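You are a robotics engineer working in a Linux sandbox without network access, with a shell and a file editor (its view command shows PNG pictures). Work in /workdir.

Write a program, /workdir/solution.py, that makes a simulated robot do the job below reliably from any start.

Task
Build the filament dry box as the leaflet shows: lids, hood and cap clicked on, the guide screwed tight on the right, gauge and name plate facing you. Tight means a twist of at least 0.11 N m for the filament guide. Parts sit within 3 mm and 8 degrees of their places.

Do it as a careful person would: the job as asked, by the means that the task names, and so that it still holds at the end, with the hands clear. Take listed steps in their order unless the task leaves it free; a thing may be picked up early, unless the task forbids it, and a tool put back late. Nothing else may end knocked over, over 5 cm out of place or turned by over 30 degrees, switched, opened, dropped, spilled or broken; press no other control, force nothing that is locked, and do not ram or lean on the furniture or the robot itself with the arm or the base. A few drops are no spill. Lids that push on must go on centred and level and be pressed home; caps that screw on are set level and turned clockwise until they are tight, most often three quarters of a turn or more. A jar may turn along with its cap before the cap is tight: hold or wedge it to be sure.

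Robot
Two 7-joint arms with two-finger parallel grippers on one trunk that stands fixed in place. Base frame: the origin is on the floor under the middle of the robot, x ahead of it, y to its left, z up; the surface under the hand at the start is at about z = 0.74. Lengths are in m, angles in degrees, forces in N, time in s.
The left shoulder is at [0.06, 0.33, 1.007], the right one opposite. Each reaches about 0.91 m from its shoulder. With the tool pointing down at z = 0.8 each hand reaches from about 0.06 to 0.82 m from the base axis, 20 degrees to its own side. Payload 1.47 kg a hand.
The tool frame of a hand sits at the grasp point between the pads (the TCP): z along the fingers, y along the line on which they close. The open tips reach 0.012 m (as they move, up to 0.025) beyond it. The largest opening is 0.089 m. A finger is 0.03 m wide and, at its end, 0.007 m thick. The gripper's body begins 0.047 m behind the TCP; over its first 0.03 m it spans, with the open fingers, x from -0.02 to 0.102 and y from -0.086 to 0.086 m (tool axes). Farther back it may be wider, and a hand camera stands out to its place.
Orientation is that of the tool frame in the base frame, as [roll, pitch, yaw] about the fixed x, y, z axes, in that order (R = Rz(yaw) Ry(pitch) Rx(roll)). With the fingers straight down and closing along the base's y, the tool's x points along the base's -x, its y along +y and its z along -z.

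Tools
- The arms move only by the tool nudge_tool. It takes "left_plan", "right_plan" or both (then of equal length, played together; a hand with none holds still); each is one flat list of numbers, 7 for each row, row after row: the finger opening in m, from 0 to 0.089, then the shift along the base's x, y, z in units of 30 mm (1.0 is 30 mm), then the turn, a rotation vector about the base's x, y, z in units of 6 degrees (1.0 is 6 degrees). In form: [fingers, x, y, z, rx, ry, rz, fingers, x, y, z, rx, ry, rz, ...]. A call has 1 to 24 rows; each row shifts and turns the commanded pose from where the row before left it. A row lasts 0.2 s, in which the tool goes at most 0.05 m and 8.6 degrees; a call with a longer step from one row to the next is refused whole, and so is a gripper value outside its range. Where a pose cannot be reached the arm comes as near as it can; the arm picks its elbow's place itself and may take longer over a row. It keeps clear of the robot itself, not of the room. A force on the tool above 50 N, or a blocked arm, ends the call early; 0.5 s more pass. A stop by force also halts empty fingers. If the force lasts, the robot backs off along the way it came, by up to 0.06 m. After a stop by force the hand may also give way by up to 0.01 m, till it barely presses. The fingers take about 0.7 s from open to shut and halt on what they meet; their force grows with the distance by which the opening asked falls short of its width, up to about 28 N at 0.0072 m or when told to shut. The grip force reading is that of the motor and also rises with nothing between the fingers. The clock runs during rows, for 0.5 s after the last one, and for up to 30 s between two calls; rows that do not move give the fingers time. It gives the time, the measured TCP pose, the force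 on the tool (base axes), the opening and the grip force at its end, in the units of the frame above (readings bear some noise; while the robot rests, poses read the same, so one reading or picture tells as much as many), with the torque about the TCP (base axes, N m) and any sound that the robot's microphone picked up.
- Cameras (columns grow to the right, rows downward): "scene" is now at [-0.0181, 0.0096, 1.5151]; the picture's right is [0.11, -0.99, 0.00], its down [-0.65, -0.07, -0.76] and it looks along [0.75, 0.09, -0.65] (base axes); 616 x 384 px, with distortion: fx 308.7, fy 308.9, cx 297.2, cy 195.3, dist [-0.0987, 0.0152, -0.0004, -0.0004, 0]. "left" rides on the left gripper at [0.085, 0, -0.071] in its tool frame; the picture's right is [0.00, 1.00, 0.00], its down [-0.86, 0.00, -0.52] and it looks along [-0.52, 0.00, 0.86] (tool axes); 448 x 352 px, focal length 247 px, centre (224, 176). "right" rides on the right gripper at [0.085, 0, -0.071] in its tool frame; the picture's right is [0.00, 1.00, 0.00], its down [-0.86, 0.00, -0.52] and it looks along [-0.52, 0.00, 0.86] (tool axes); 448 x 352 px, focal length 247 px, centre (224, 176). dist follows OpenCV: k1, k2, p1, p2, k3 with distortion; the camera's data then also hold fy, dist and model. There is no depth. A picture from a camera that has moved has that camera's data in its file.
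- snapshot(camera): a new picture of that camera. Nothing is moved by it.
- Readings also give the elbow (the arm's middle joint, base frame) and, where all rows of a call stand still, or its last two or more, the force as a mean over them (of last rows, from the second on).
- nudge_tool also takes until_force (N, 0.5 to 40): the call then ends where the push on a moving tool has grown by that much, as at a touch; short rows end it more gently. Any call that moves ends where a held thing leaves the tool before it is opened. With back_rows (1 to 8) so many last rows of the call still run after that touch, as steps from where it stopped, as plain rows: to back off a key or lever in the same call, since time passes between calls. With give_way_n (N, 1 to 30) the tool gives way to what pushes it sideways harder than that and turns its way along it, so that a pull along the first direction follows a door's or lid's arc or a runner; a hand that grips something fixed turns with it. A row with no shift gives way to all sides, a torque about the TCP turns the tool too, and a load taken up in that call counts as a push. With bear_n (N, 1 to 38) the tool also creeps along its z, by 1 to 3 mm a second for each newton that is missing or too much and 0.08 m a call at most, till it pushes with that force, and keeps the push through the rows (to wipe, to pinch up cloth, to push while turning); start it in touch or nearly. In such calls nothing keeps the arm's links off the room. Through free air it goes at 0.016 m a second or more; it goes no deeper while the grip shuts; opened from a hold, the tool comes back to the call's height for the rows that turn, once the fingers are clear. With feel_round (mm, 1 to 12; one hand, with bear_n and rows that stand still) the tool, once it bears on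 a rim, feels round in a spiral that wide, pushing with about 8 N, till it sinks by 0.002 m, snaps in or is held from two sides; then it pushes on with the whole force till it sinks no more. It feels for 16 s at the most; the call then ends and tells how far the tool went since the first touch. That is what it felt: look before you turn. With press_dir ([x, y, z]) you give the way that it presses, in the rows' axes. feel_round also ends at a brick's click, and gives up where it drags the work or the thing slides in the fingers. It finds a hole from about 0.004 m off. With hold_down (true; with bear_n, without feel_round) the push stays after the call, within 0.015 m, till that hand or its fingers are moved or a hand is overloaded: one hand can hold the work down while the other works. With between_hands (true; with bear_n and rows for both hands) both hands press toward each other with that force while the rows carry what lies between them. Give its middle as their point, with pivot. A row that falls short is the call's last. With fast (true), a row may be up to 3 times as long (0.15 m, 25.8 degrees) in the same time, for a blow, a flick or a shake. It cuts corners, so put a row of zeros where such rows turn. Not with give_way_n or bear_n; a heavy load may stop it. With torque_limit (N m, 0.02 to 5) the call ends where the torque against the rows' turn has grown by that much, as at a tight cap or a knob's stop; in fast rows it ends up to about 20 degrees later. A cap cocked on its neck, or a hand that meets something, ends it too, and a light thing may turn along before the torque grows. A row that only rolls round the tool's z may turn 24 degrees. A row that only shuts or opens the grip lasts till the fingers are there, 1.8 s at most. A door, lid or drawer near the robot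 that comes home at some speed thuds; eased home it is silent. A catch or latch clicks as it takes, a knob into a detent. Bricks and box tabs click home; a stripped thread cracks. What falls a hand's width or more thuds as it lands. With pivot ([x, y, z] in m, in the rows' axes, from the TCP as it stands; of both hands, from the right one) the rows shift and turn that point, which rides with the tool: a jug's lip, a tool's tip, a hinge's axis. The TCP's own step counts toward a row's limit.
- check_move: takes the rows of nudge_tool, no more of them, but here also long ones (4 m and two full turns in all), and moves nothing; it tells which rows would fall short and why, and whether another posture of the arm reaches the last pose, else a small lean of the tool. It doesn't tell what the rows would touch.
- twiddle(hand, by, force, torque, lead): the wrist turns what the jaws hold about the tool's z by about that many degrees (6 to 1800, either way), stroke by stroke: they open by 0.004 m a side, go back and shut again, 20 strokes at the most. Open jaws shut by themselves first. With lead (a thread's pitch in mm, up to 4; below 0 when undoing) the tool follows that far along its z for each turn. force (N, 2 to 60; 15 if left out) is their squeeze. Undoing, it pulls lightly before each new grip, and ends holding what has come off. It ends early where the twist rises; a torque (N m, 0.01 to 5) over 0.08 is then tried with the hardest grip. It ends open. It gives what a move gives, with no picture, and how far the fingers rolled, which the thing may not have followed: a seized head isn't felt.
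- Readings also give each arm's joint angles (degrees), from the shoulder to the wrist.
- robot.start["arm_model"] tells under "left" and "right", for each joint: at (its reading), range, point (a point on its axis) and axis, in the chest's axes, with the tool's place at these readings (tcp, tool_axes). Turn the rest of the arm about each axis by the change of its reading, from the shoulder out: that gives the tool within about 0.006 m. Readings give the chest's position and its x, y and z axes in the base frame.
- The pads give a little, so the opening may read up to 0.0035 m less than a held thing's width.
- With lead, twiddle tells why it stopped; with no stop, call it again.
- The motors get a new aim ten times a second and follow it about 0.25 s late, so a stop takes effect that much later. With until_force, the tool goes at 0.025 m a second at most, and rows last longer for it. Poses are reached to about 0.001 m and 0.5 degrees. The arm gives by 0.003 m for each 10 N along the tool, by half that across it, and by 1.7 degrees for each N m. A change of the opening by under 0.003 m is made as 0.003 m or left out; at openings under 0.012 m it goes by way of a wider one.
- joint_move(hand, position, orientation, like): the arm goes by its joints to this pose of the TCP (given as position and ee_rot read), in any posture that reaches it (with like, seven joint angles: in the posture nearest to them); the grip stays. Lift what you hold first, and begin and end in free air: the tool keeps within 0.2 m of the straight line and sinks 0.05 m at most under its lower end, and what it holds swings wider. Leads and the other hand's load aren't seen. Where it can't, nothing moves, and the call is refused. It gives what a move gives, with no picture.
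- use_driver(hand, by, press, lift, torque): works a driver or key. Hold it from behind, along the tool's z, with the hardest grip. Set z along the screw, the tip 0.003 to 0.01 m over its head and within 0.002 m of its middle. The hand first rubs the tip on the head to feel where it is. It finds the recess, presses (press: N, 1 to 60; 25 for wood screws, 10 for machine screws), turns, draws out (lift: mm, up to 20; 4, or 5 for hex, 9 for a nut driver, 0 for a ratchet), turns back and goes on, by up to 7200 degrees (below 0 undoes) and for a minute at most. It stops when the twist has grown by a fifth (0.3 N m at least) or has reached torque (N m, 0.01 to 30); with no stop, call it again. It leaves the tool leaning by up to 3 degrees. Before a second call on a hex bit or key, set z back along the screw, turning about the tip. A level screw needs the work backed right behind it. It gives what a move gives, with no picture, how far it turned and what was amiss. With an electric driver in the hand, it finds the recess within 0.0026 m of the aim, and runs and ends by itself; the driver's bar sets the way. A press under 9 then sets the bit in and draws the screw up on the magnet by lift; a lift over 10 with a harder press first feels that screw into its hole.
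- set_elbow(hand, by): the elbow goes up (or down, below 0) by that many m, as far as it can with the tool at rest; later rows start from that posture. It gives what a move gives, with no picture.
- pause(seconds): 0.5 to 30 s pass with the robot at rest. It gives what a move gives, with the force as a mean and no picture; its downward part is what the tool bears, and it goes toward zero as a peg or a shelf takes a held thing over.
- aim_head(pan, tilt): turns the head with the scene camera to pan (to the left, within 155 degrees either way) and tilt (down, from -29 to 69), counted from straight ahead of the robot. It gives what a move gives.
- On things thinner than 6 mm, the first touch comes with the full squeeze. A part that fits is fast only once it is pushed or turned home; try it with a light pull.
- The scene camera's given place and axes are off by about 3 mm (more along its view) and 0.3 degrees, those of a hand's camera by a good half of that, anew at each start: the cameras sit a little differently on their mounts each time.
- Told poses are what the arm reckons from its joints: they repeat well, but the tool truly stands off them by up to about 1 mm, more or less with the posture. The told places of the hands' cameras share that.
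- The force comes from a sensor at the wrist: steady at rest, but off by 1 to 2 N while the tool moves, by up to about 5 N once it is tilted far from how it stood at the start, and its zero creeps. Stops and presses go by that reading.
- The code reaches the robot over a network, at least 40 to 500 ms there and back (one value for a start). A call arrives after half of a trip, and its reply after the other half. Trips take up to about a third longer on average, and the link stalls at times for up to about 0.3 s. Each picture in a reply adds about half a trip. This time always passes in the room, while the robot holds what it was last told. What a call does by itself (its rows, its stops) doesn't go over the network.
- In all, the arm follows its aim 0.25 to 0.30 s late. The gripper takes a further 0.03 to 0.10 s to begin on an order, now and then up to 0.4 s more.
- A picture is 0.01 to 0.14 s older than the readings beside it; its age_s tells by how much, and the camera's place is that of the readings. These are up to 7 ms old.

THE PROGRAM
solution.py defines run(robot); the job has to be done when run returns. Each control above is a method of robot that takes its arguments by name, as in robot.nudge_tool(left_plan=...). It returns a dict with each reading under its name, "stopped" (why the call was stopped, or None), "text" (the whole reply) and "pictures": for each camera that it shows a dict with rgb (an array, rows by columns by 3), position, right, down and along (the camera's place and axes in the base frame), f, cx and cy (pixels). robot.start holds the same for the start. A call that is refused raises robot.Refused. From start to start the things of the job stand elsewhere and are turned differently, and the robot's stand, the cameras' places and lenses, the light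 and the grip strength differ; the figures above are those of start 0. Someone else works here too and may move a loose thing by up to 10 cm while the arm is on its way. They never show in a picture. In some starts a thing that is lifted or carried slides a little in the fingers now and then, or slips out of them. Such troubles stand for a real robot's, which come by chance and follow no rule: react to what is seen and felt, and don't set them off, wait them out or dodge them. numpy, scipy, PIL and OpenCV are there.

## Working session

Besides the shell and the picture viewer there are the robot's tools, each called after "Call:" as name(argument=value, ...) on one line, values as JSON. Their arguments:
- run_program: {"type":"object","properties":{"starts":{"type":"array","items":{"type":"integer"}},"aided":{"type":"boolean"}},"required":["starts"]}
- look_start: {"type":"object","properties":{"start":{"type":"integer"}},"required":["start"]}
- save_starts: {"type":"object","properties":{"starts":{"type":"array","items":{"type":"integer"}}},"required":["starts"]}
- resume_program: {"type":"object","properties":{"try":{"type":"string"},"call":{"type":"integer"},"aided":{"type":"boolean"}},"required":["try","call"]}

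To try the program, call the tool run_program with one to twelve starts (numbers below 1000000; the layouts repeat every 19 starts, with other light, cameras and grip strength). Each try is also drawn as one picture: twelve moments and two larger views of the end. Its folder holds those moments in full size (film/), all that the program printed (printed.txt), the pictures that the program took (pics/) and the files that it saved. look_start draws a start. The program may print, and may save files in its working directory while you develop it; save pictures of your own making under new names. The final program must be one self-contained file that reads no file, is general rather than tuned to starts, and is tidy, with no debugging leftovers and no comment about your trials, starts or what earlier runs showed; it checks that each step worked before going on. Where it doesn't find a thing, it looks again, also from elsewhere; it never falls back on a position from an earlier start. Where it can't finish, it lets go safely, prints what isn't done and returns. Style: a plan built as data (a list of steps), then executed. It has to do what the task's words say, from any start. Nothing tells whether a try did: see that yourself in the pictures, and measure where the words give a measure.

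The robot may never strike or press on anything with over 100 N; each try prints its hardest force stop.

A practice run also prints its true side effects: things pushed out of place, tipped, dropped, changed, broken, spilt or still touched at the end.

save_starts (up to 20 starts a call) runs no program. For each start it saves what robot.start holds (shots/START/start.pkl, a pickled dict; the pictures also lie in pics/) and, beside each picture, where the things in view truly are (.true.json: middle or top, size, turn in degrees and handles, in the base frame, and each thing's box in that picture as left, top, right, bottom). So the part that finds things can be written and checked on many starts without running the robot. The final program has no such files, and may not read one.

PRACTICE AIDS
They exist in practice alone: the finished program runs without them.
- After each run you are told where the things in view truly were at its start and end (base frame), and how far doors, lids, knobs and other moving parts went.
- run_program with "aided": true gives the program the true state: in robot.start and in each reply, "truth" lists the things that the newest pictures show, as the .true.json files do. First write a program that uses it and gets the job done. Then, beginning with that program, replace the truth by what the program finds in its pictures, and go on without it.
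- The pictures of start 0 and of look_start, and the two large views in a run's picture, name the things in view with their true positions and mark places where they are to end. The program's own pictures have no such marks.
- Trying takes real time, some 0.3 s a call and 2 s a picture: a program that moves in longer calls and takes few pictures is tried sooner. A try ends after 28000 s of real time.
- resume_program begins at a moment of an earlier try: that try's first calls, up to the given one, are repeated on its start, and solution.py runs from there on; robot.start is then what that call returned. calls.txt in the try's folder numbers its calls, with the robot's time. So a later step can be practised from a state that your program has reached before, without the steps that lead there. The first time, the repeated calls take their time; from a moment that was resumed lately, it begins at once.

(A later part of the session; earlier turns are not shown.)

```bash
cd /workdir; cat src/j_job.py src/k_main.py
```

```text
# ---------------------------------------------------------------- getting about and looking

INVENTORY = {FOOT: 1, SPOOL: 1, ROLLER: 2, RACK: 1, POT: 3, HOOD: 1, LID: 3, GUIDE: 1, CAP: 1, PLATE: 1, GAUGE: 1}
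LOOKOUTS = ((0.58, 0.52), (0.76, 0.42), (0.76, 0.15), (0.50, 0.31), (0.53, 0.08))


class Bench:
    """What stands on the table, and the hands that go about over it and look at it."""

    def __init__(self, robot):
        self.robot, self.planner = robot, Planner(robot.start)
        state = dict(robot.start)
        self.arms = {hand: Arm(robot, hand, state, self.planner.arms[hand].shoulder) for hand in HANDS}
        self.things, self.holders, self.ground, self.surveys = [], [], None, 0

    @property
    def foot(self):
        return self.things[0]

    @property
    def base(self):
        """The part by which the box is best seen: the foot, until the hood is on."""
        return [thing for thing in self.things if thing.seat is not None and thing.kind in (FOOT, HOOD)][-1]

    def bodies(self, *but):
        clutter = [(self.ground, frame())] if self.ground else []
        return self.holders + clutter + [thing.body for thing in self.things if thing not in but]

    def overhead(self, hand, tool, q, gap):
        """A pose above `tool`, clear of all that stands on the table, and the posture there."""
        top = max([apply(thing.T, thing.kind.shape.corners)[:, 2].max() for thing in self.things] + [TABLE + 0.13])
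        rise = max(0.0, top + 0.11 - tool[2, 3])
        inward = unit((self.planner.arms[hand].shoulder - tool[:3, 3]) * [1, 1, 0])
        ways = itertools.product(np.arange(0, 0.3, 0.03), (0, 0.5, 1))
        for pull, righting in sorted(ways, key=lambda way: way[0] + 0.1 * way[1]):
            high = frame(inward * pull + Z * rise) @ about(tool[:3, 3], swing(tool[:3, 2], -Z), righting) @ tool
            path = [between(tool, high, share) for share in np.linspace(0.125, 1, 8)]
            found = self.planner.track(hand, q, path, self.bodies())
            if found is not None and not any(hand_hits(T, gap, self.bodies()) for T in path):
                return high, found
        raise Trouble(f"no free way up for the {hand} hand")

    def rise(self, arm):
        high, _ = self.overhead(arm.hand, arm.pose, arm.q, arm.gap)
        if distance(high, arm.pose) > 0.005:
            arm.follow([high], 0.04, rest=0)

    def park(self, arm):
        pose = shift(0.38, 0.5 * self.planner.arms[arm.hand].side, 1.07) @ tool_axes(0, 10)
        if distance(arm.pose, pose) > 0.02:
            self.rise(arm)
            arm.jump(pose, self.planner.postures(arm.hand, pose[None])[0][0])

    def travel(self, hand, tool, q, opening):
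        """Takes an empty hand to a pose, with the other one out of the way."""
        arm = self.arms[hand]
        for other in self.arms.values():
            if other is not arm:
                self.park(other)
        q = self.planner.arms[hand].solve(tool[None], q[None])[0][0]
        path = [between(arm.pose, tool, share) for share in np.linspace(0.1, 1, 10)]
        found = self.planner.track(hand, arm.q, path, self.bodies()) if distance(arm.pose, tool) < 0.3 else None
        if (found is None or np.abs(found - q).max() > 30
                or any(hand_hits(T, gap, self.bodies(), 0.015) for T in path for gap in (arm.gap, opening))):
            high, q = self.overhead(hand, tool, q, opening)
            self.rise(arm)
            try:
                arm.jump(high, q)
            except Trouble:
                self.park(arm)
                arm.jump(high, q)
        arm.opening = opening
        arm.follow([tool], 0.035, rest=3)
        return arm

    def study(self, point, sights=(-Z,), hands=HANDS, spans=(0.17, 0.22)):
        """Takes a hand to where its camera looks at a point along about one of the lines of sight."""
        turns = [tool_axes(*angles) for angles in itertools.product(range(-150, 151, 15), range(-24, 91, 12))]
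        tools, misses = [], []
        for R, span, pitch in itertools.product(turns, spans, (10, 0, 22)):
            aim = R @ MOUNT @ turn(X, pitch) @ shift(z=span)
            miss = min(angle_between(aim[:3, 2], sight) for sight in sights)
            if miss < 25:
                tools.append(frame(point - aim[:3, 3]) @ R)
                misses.append(miss / 15 + 5 * span + abs(pitch - 10) / 40)
        options = [(cost + miss + distance(self.arms[hand].pose, tool), hand, tool, q) for hand in hands if tools
                   for tool, miss, q, cost in zip(tools, misses, *self.planner.postures(hand, np.array(tools)))]
        for cost, hand, tool, q in sorted(options, key=lambda option: option[0]):
            eye = (tool @ MOUNT)[:3, 3]
            near = [point + 0.035 * unit(eye - point)]
            if np.isfinite(cost) and not (
                    hand_hits(tool, OPEN, self.bodies(), 0.015) or self.planner.arm_hits(hand, q, self.bodies())
                    or any(shape.hides(T, eye, near, 0.005)[0] for shape, T in self.bodies())):
                return self.travel(hand, tool, q, OPEN)
        raise NoWay("no hand can get a look there")

    def survey(self):
        """Looks over the whole table, each time from somewhat different places."""
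        aside, sights = (0.0, 0.04, -0.03)[self.surveys % 3], []
        self.surveys += 1
        for hand, arm in self.arms.items():
            tools = np.array([shift(x + abs(aside) - 0.036, (y + aside) * self.planner.arms[hand].side, 1.04)
                              @ tool_axes(0, 31) for x, y in LOOKOUTS])
            views = [self.travel(hand, tool, q, OPEN).look()
                     for tool, q, cost in zip(tools, *self.planner.postures(hand, tools)) if np.isfinite(cost)]
            views = arm.calibrate(views) if arm.table is None else views
            sights += [Patches(view, arm.table) for view in views]
        self.park(arm)
        scene = View(self.robot.snapshot(camera="scene")["pictures"]["scene"])
        self.take_stock(sights + [Patches(scene, table_colour([scene]))])
        if len(self.things) < sum(INVENTORY.values()) and self.surveys < 3:
            raise Trouble("not all parts are to be seen")

    def take_stock(self, sights):
        """Finds the box and all loose parts.

        What turns up in a new place may lie anyhow; what is out of sight is taken to be where it was last seen.
        """
        known, self.ground = self.things, Ground(sights)
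        self.things = [thing for thing in known if thing.seat is not None]
        if known:
            self.check_box(sights)
        for sight, holder in itertools.product(sights, self.holders):
            sight.claim(*holder)
        for kind, count in INVENTORY.items():
            if self.things:
                self.ground.shut_out_furniture(sights)
            count -= sum(thing.kind is kind for thing in self.things)
            earlier = [thing for thing in known if thing.kind is kind and thing.sure and thing not in self.things]
            search = Search(sights, kind, self.ground, self.bodies(), bool(known and kind.grasps))
            found = [Thing(kind, T, sure=not known) for T in search.best(count)]
            found = [next((old for old in earlier if np.hypot(*(old.centre - new.centre)[:2]) < 0.007), new) for new in found]
            self.things += (found + [thing for thing in earlier if thing not in found])[:count]
            if not self.things:
                raise Trouble("the foot is nowhere to be seen")
        self.foot.seat = (0, 0, 0)
        self.holders = self.holders if known else [(SPOOL_HOLDER, thing.T) for thing in self.things if thing.kind is SPOOL]
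        self.ground.add_clutter(sights, [thing.body for thing in self.things] + self.holders)

    def check_box(self, sights):
        """Follows the box if it has been shifted, and gives up the parts that have left their seats."""
        base, near = self.base, nearest_sights(sights, self.base.centre)
        built = Shape([solid.placed(inverse(base.T) @ thing.T) for thing in self.things for solid in thing.kind.shape.coloured])
        tries = [climb(near, built, shift(x, y) @ base.T, [X, Y], [Z]) for x in (0, -0.06, 0.06) for y in (0, -0.06, 0.06)]
        self.move_box(base, max(tries, key=lambda found: found[0])[1])
        self.move_box(base, Fitter([sight.view for sight in near[:2]], base.kind.shape, base.T,
                                   [slide(X, 0.014), slide(Y, 0.014), swivel(Z, 8)], others=self.bodies(base)).best().T)
        for thing in sorted(self.things, key=lambda thing: -thing.centre[2]):
            covered = any(shape.hides(T, thing.centre + Z, [thing.centre], 0)[0] for shape, T in self.bodies(thing))
            if thing.fast or thing is self.foot or covered or likeness(nearest_sights(sights, thing.centre), *thing.body) > 0.2:
                for sight in sights:
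                    sight.claim(*thing.body)
            else:
                self.things.remove(thing)
                thing.sure = False

    def move_box(self, part, T):
        """Takes all that is built in along, as one part of it comes to lie at T."""
        move = T @ np.linalg.inv(part.T)
        for thing in self.things:
            if thing.seat is not None:
                thing.T = move @ thing.T

    def sight(self, thing, arm, view):
        """A view sorted into colours, in which all other things have claimed their pixels."""
        sight = Patches(view, arm.table)
        for other in self.things:
            if other is not thing:
                sight.claim(*other.body)
        return sight

    def locate(self, thing, arm, view, reach=0.012):
        """The pose of a thing in a close view; it may lie `reach` aside."""
        wide = [slide(X, reach), slide(Y, reach)] + [swivel(Z, 700 * reach)] * (not thing.kind.stands_round(thing.T))
        fit = Fitter([view], thing.kind.shape, thing.T, wide, others=self.bodies(thing)).best()
        if thing.kind in (FOOT, HOOD):
            found = fit.score > 0.42
        else:
            found = fit.score > 0.2 and likeness([self.sight(thing, arm, view)], thing.kind.shape, fit.T) > 0.2
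        if fit.share < 0.1 or not found:
            thing.sure = False
            raise Trouble(f"the {thing.kind.name} is not where it was")
        return fit.T

    def locate_box(self, arm, view):
        """Follows the box by its base or, once that is screwed on, by the guide."""
        part = next((thing for thing in self.things if thing.kind is GUIDE and thing.fast), self.base)
        self.move_box(part, self.locate(part, arm, view, 0.005))

    def locate_held(self, thing, arm, view, grip):
        """The frame of a held thing in the tool's. It is taken to have slid only if that fits clearly better."""
        tool, shape, sight = arm.pose, thing.kind.shape, self.sight(thing, arm, view)
        x, y, z = tool[:3, :3].T
        rocking = [swivel(x, 1), swivel(z, 1)]
        still = Fitter([view], shape, tool @ grip, [slide(axis, 0.0012) for axis in (x, y, z)], rocking + [swivel(y, 1)])
        slid = Fitter([view], shape, tool @ grip, [slide(x, 0.007), slide(z, 0.007), swivel(y, 10)], rocking + [slide(y, 0.0008)])
        fits = [(odds * fit.score * likeness([sight], shape, fit.T), fit.T) for odds, fit in ((1.25, still.best()), (1, slid.best()))]
        thing.T = max(fits, key=lambda fit: fit[0])[1]
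        return inverse(tool) @ thing.T

    def examine(self, thing):
        """Looks closely at a small part that has been upset, from several sides, to learn how it lies.

        The ends of a lid or the cap look much alike, so it also counts which way round they were last found.
        """
        sights = []
        for way in (-Z, Y - Z, X - Z, -Y - Z):
            with contextlib.suppress(NoWay):
                arm = self.study(thing.centre, [way])
                sights.append(self.sight(thing, arm, arm.look()))
        T = next(Search(sights, thing.kind, self.ground, self.bodies(thing), True).best(1), None) if sights else None
        if T is None:
            raise Trouble(f"the {thing.kind.name} is not to be made out")
        if thing.kind in (LID, CAP):
            T = max(T, thing.kind.end_for_end(T), key=lambda way: (
                thing.upset * round(way[:3, 2] @ thing.T[:3, 2]) + (thing.kind is CAP) * hollowness(sights, way)))
        thing.T, thing.sure, thing.upset, thing.faced = T, True, True, thing.kind not in MARKED

    def read_face(self, thing, sides=(-1, 1)):
        """Looks at a broad face of the gauge or the plate, whose front has marks on its upper half."""
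        shape, normal = thing.kind.shape, thing.T[:3, 0]
        arm = self.study(thing.centre, [-side * normal - 0.8 * Z for side in sides if side * normal[2] > -0.6])
        view = arm.look()
        thing.T = self.locate(thing, arm, view, 0.008)
        side, ticks = np.sign((view.eye - thing.centre) @ normal), np.linspace(-1, 1, 40)
        half = shape.high - shape.middle - [0, 0.002, 0.002]
        face = apply(thing.T, shape.middle + half * [(side, side * y, -z) for z in ticks for y in ticks])
        shades = view.colours(view.project(face).reshape(40, 40, 2)).mean(axis=2)
        marks = (shades < 0.8 * ndimage.grey_closing(shades, (9, 9))) & view.shows(face, self.bodies(thing)).reshape(40, 40)
        thing.faced = marks.mean() > 0.03
        if thing.faced:
            quarters = np.argmax([np.rot90(marks, k)[4:22].sum() for k in range(4)])
            thing.T = thing.T @ about(shape.middle, side * X, -90 * quarters)
        if thing.faced != (side < 0):
            thing.T = thing.T @ turn(Z, 180)


# ---------------------------------------------------------------- handling

class Job(Bench):
    """The actions of the plan."""

    def seated(self, step):
        return next((thing for thing in self.things if thing.seat == step.seat and thing.kind is step.kind), None)

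    def seat_of(self, step):
        """Where a part comes to rest in its seat, before it is made fast."""
        return self.foot.T @ mm(*step.seat) @ mm(z=step.kind.proud)

    def fits(self, thing, T, room=0.015):
        """Whether a thing has room in this pose, well away from the table's edge."""
        points = apply(T, thing.kind.points[::5])
        round_about = apply(T, thing.kind.shape.middle) + 0.06 * np.array([X, -X, Y, -Y])
        return self.ground.is_open(np.vstack([points, round_about])).all() and not crowded(points, room, self.bodies(thing))

    def spots(self, thing, rests, room):
        """For each free place on the table near a thing, nearest first, its poses there in these rests."""
        places = np.array(list(itertools.product(np.arange(0.45, 0.81, 0.05), np.arange(-0.55, 0.56, 0.05))))
        away = np.linalg.norm(places - thing.centre[:2], axis=1)
        ways = [turn(Z, yaw) @ rest for rest in rests for yaw in range(0, 360, 360 if thing.kind.stands_round(rest) else 30)]
        for place in places[np.argsort(away)[:(away < 0.35).sum()]]:
            poses = [shift(*place) @ T for T in ways if self.fits(thing, shift(*place) @ T, room)]
< truncated lines 265-293 >
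            if thing.kind.large and transfer.goal is goal and seen_by is not arm:
                self.locate_box(arm, self.study(self.foot.centre + 0.12 * Z, hands=[hold.hand]).look())
            seen_by = self.travel(hold.hand, hover, hold.q, opening)
            thing.T = self.locate(thing, arm, arm.look())
        raise Trouble(f"the {thing.kind.name} does not stay in one place")

    def grip(self, thing, arm, access):
        """Comes down on a thing, looks once more and shuts the fingers. Gives its frame in the tool's."""
        hold, arm.opening, way = access
        grip, before, thing.sure = inverse(hold.tool) @ thing.T, thing.centre, False
        arm.follow([frame(way * HOVER) @ hold.tool], 0.015, rest=3)
        if arm.follow([frame(way * 0.004) @ hold.tool], 0.005, until_force=5):
            raise Trouble(f"the hand met something on its way to the {thing.kind.name}")
        thing.T = self.locate(thing, arm, arm.look(), 0.004)
        arm.settle(frame((thing.centre - before) * [1, 1, 0]) @ hold.tool)
        arm.fingers(hold.grasp.width - 0.012)
        if not arm.holds(hold.grasp.width):
            raise Trouble(f"the grip on the {thing.kind.name} failed")
        return grip

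    def put(self, thing, arm, transfer, grip, step):
        """Carries a gripped thing to the end of the transfer, which is the step's seat if one is given."""
        kind, grasp = thing.kind, transfer.pick.hold.grasp
        path = self.planner.carry(arm.hand, arm.q, arm.pose, transfer.place.hold.tool, kind, grip,
                                  grasp.width, self.bodies(thing))
        if path is None:
            raise Trouble(f"no free way for the {kind.name}")
        arm.follow(path, 0.025, rest=3)
        for _ in range(4):
            if not arm.holds(grasp.width):
                raise Trouble(f"the {kind.name} slipped out")
            view = arm.look()
            grip = self.locate_held(thing, arm, view, grip)
            if step and not kind.large:
                self.locate_box(arm, view)
            goal = nearest_alike(kind, self.seat_of(step) if step else transfer.goal, thing.T)
            above = shift(z=thing.T[2, 3] - goal[2, 3]) @ goal
            arm.settle(above @ inverse(grip))
            if distance(above, thing.T) < 0.004 and np.linalg.norm(twist_between(above, thing.T)) < 3:
                left = arm.lower((arm.pose @ grip)[2, 3] - goal[2, 3], wiggle=bool(step))
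                if left < 0.003 if step else -0.0032 < left < 0.008:
                    thing.T = shift(z=goal[2, 3] - (arm.pose @ grip)[2, 3]) @ arm.pose @ grip
                    return
                arm.follow([shift(z=0.012) @ arm.pose], 0.006)
        raise Misfit(f"the {kind.name} does not go into its place")

    def deliver(self, thing, arm, transfer, grip, step):
        """Puts a thing down as planned or, failing that, back where it was.

        An upset lid or cap that does not fit is taken to have been held the wrong way up.
        """
        back = Transfer(transfer.place, transfer.pick, thing.T)
        try:
            self.put(thing, arm, transfer, grip, step)
        except Trouble as trouble:
            if arm.holds(transfer.pick.hold.grasp.width):
                self.put(thing, arm, back, grip, None)
                self.let_go(arm, back.place)
                if isinstance(trouble, Misfit) and step and thing.upset and thing.kind in (LID, CAP):
                    thing.T, thing.sure = thing.kind.end_for_end(thing.T), True
            raise

    def let_go(self, arm, access):
        arm.fingers(access.opening)
        arm.follow([frame(access.way * HOVER) @ arm.pose], 0.015)

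    def move(self, thing, goal, step=None):
        """Takes a thing one leg of its way to the goal, the step's seat if one is given. Gives the arm once there."""
        arm, transfer = self.approach(thing, goal)
        grip, up = self.grip(thing, arm, transfer.pick), thing.T[2, :3]
        if any(transfer.pick.hold.grasp is haul for haul in thing.kind.hauls):
            arm.follow([between(thing.T, transfer.goal, share) @ inverse(grip) for share in np.linspace(0.1, 1, 10)], 0.012)
            thing.T = frame(Z * (thing.T - arm.pose @ grip)[2, 3]) @ arm.pose @ grip
        else:
            self.deliver(thing, arm, transfer, grip, step if transfer.goal is goal else None)
        self.let_go(arm, transfer.place)
        thing.T, thing.sure = thing.kind.levelled(thing.T), angle_between(up, thing.T[2, :3]) < 30
        return arm if transfer.goal is goal else None

    def bring(self, thing, step):
        """Brings a part to the step's seat, by way of other places if need be."""
        for _ in range(7):
            if not (thing.sure or thing.kind.large):
                self.examine(thing)
            if not thing.faced:
                self.read_face(thing)
            arm = self.move(thing, self.seat_of(step), step)
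            if arm:
                return self.confirm(thing, arm, step)
        raise Trouble(f"the {thing.kind.name} does not get to its place")

    def clear_way(self, thing, goal):
        """Puts aside a loose part that keeps the hands from another."""
        others = [other for other in self.things if other.seat is None and other.kind.grasps and other is not thing]
        for other in sorted(others, key=lambda other: distance(other.T, thing.T))[:3]:
            if self.plan(thing, goal, self.bodies(thing, other)):
                for T in itertools.chain(*self.spots(other, other.kind.rests[:1], 0.06)):
                    if distance(T, thing.T) > 0.18 and self.planner.route(other.kind, other.T, T, self.bodies(other)):
                        return self.move(other, T)
        raise Trouble(f"no way to bring the {thing.kind.name} to its place")

    def place(self, step):
        """Seats the nearest loose part of the kind that there is a way for, or else makes way for one."""
        loose = [thing for thing in self.things if thing.kind is step.kind and thing.seat is None]
        if not loose:
            raise Trouble(f"no {step.kind.name} is to be seen")
        loose.sort(key=lambda thing: (thing.sure, distance(thing.T, self.seat_of(step))))
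        for thing in loose:
            with contextlib.suppress(NoWay):
                return self.bring(thing, step)
        return self.clear_way(loose[0], self.seat_of(step))

    def confirm(self, thing, arm, step):
        """Makes sure that a part sits in its seat, the right way round."""
        view = arm.look()
        if thing.kind is not HOOD:
            self.locate_box(arm, view)
        thing.T = nearest_alike(thing.kind, self.seat_of(step), thing.T)
        thing.T, thing.sure = self.locate(thing, arm, view, 0.004), False
        if distance(thing.T, self.seat_of(step)) > 0.004:
            raise Trouble(f"the {thing.kind.name} does not sit right")
        if not thing.faced:
            self.read_face(thing, sides=[-1])
        thing.sure = True
        if thing.kind not in MARKED or np.linalg.norm(twist_between(thing.T, self.seat_of(step))) < 20:
            thing.seat = step.seat

    def reach(self, thing, grasps, price=lambda hold: 0.0):
        """Brings a hand over a thing that is to stay where it is, and looks at it from there."""
        holds = sum(self.planner.holds(Kind(thing.kind.name, thing.kind.shape), [thing.T @ S for S in ROUND], grasps), [])
        holds.sort(key=lambda hold: hold.cost + np.abs(hold.q - self.arms[hold.hand].q).max() / 100)
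        found = (self.planner.access(hold, thing.body, self.bodies(thing), PLACE_MARGINS) for hold in holds)
        found = list(itertools.islice(filter(None, found), 12))
        if not found:
            raise Trouble(f"no hand gets at the {thing.kind.name}")
        hold, opening, way = min(found, key=lambda access: price(access.hold))
        arm, before = self.travel(hold.hand, frame(way * HOVER) @ hold.tool, hold.q, 0.045), thing.centre
        thing.T = self.locate(thing, arm, arm.look(), 0.004)
        return arm, Access(hold._replace(tool=frame(thing.centre - before) @ hold.tool), opening, way)

    def sink(self, thing, depth):
        """Takes a part to have gone deeper into its seat, as far as that goes."""
        thing.T = shift(z=-min(depth, thing.T[2, 3] - apply(self.foot.T, np.divide(thing.seat, 1000))[2])) @ thing.T

    def made_fast(self, thing):
        self.sink(thing, np.inf)
        thing.fast = True

    def doubt(self, kind):
        """Has the parts of a kind pressed home once more."""
        for thing in self.things:
            thing.fast &= thing.kind is not kind

    def click(self, step):
        """Presses a part home with the shut finger tips. One that is silent twice under the full force is home already.

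        The push on the cap slants toward the middle of the box, so that it does not pry the hood off.
        If the hood turns out to be home after a pop, it is the cap that has let go.
        """
        thing = self.seated(step)
        arm, (hold, _, way) = self.reach(thing, presses(thing.kind.shape.high[2] * 1000))
        arm.fingers(0.0)
        arm.follow([frame(way * HOVER) @ hold.tool, frame(way * 0.004) @ hold.tool], 0.012)
        arm.settle(hold.tool)
        snaps, inward = arm.snaps, unit((self.foot.T[:3, 3] - thing.centre) * [1, 1, 0])
        firm = arm.press(0.016, 42, inward * (0.34 if thing.kind is CAP else 0.0))
        arm.follow([frame(way * HOVER) @ arm.pose], 0.02)
        snapped = arm.snaps > snaps
        home, thing.pressed = snapped or (firm and thing.pressed), firm or snapped
        if not home:
            raise Trouble(f"the {thing.kind.name} did not click")
        if thing.kind is HOOD and not snapped:
            self.doubt(CAP)
        self.made_fast(thing)

    def sweep(self, thing, hold):
        """The angles, from counter-clockwise to clockwise, to which an open hand can swing round a thing."""
        angles, bodies = [0], self.bodies(thing)
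        for sense in (1, -1):
            q = hold.q
            for angle in sense * np.arange(8, 49, 8):
                tool = about(thing.centre, Z, angle) @ hold.tool
                q = self.planner.track(hold.hand, q, [tool], bodies, AT_EASE)
                if q is None or hand_hits(tool, hold.grasp.width + 0.02, bodies):
                    break
                angles.append(angle)
        return max(angles), min(angles)

    def screw(self, step):
        """Turns a part clockwise, stroke by stroke, until it is tight."""
        thing = self.seated(step)
        arm, access = self.reach(thing, thing.kind.grasps, lambda hold: hold.cost - np.ptp(self.sweep(thing, hold)) / 30)
        hold, width = access.hold, access.hold.grasp.width
        first, last = self.sweep(thing, hold)
        offset = frame(-thing.centre) @ hold.tool
        arm.opening = width + 0.02
        arm.follow([frame(access.way * HOVER) @ hold.tool, hold.tool], 0.008)
        for _ in range(1800 // max(first - last, 30)):
            arm.swing(thing.centre, first - twist_between(offset, arm.pose)[2])
            thing.T = self.locate(thing, arm, arm.look(), 0.003)
            arm.settle(frame(thing.centre) @ turn(Z, first) @ offset)
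            tight = arm.tighten(thing.centre, first - last, width)
            arm.fingers(width + 0.02)
            self.sink(thing, PITCH * (first - last) / 360)
            if tight:
                self.made_fast(thing)
                arm.follow([shift(z=0.04) @ arm.pose], 0.015)
                return self.locate_box(arm, arm.look())
        raise Trouble(f"the {thing.kind.name} does not get tight")

    def heed_pops(self):
        """A pop tells that a latch has let go: that of the hood, or of a lid while there is no hood."""
        for arm in self.arms.values():
            if arm.popped:
                print("a latch popped; pressing again")
                self.doubt(HOOD if self.base.kind is HOOD else LID)
            arm.popped = False

    def back_off(self):
        """Frees the hands; what one of them still holds is set down first."""
        for arm in self.arms.values():
            if arm.reading("finger_force") > 8:
                if arm.gap > 0.005:
                    arm.follow([shift(z=TABLE - arm.pose[2, 3]) @ arm.pose], 0.005, until_force=3)
                arm.fingers(arm.gap + 0.01)
            if arm.pose[2, 3] < 1.0:
                ways = [[frame(way * d) @ arm.pose for d in np.linspace(0.01, HOVER, 6)] for way in (Z, -arm.pose[:3, 2])]
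                arm.follow(min(ways, key=lambda way: sum(hand_hits(T, arm.gap, self.bodies()) for T in way))[-1:], 0.01)

    def left(self, plan):
        """The steps that are not done."""
        return [step for step in plan if not self.seated(step) or (step.action != "place" and not self.seated(step).fast)]

    def carry_out(self, plan):
        """Works through the plan, looking over the table afresh after any trouble, and takes the hands away."""
        tries, in_doubt = collections.Counter(), True
        while self.left(plan) and tries[self.left(plan)[0]] < PATIENCE:
            tries[self.left(plan)[0]] += 1
            try:
                if in_doubt:
                    self.back_off()
                    self.survey()
                step = self.left(plan)[0]
                getattr(self, step.action)(step)
                self.planner.whim, in_doubt = 0.0, False
            except Trouble as trouble:
                print(f"{trouble}; looking again")
                self.planner.whim, in_doubt = self.planner.whim + 0.15, True
            self.heed_pops()
        with contextlib.suppress(Trouble):
            self.back_off()
            for arm in self.arms.values():
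                self.park(arm)


def nearest_alike(kind, goal, T):
    """Of all poses in which a part lies as in `goal`, the one nearest to T."""
    if kind.axis is None:
        return goal
    now, wanted = T[:3, :3] @ kind.axis, goal[:3, :3] @ kind.axis
    if kind.axis is X and now @ wanted < 0:
        wanted = -wanted
    return frame(goal[:3, 3], (turn(swing(now, wanted), 1) @ T)[:3, :3])


# ---------------------------------------------------------------- the plan

Step = collections.namedtuple("Step", "action kind seat")
PATIENCE = 7

PLAN = [
    *(Step("place", ROLLER, (0, y, 27)) for y in (34, -34)),
    *(Step("place", POT, (x, y, 10)) for x, y in RINGS),
    *(Step(action, LID, (x, y, 43.3)) for x, y in RINGS for action in ("place", "click")),
    Step("place", GAUGE, (-26, -75, 10)),
    Step("place", PLATE, (-65.8, 0, 9.5)),
    Step("place", SPOOL, (0, 0, 87)),
    *(Step(action, HOOD, (0, 0, 10)) for action in ("place", "click")),
    *(Step(action, GUIDE, (0, -71.8, 162.3)) for action in ("place", "screw")),
    *(Step(action, CAP, (0, -71.8, 183.9)) for action in ("place", "click")),
]


def run(robot):
    job = Job(robot)
    job.carry_out(PLAN)
    for step in job.left(PLAN):
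        print(f"not done: {step.action} the {step.kind.name}")
```

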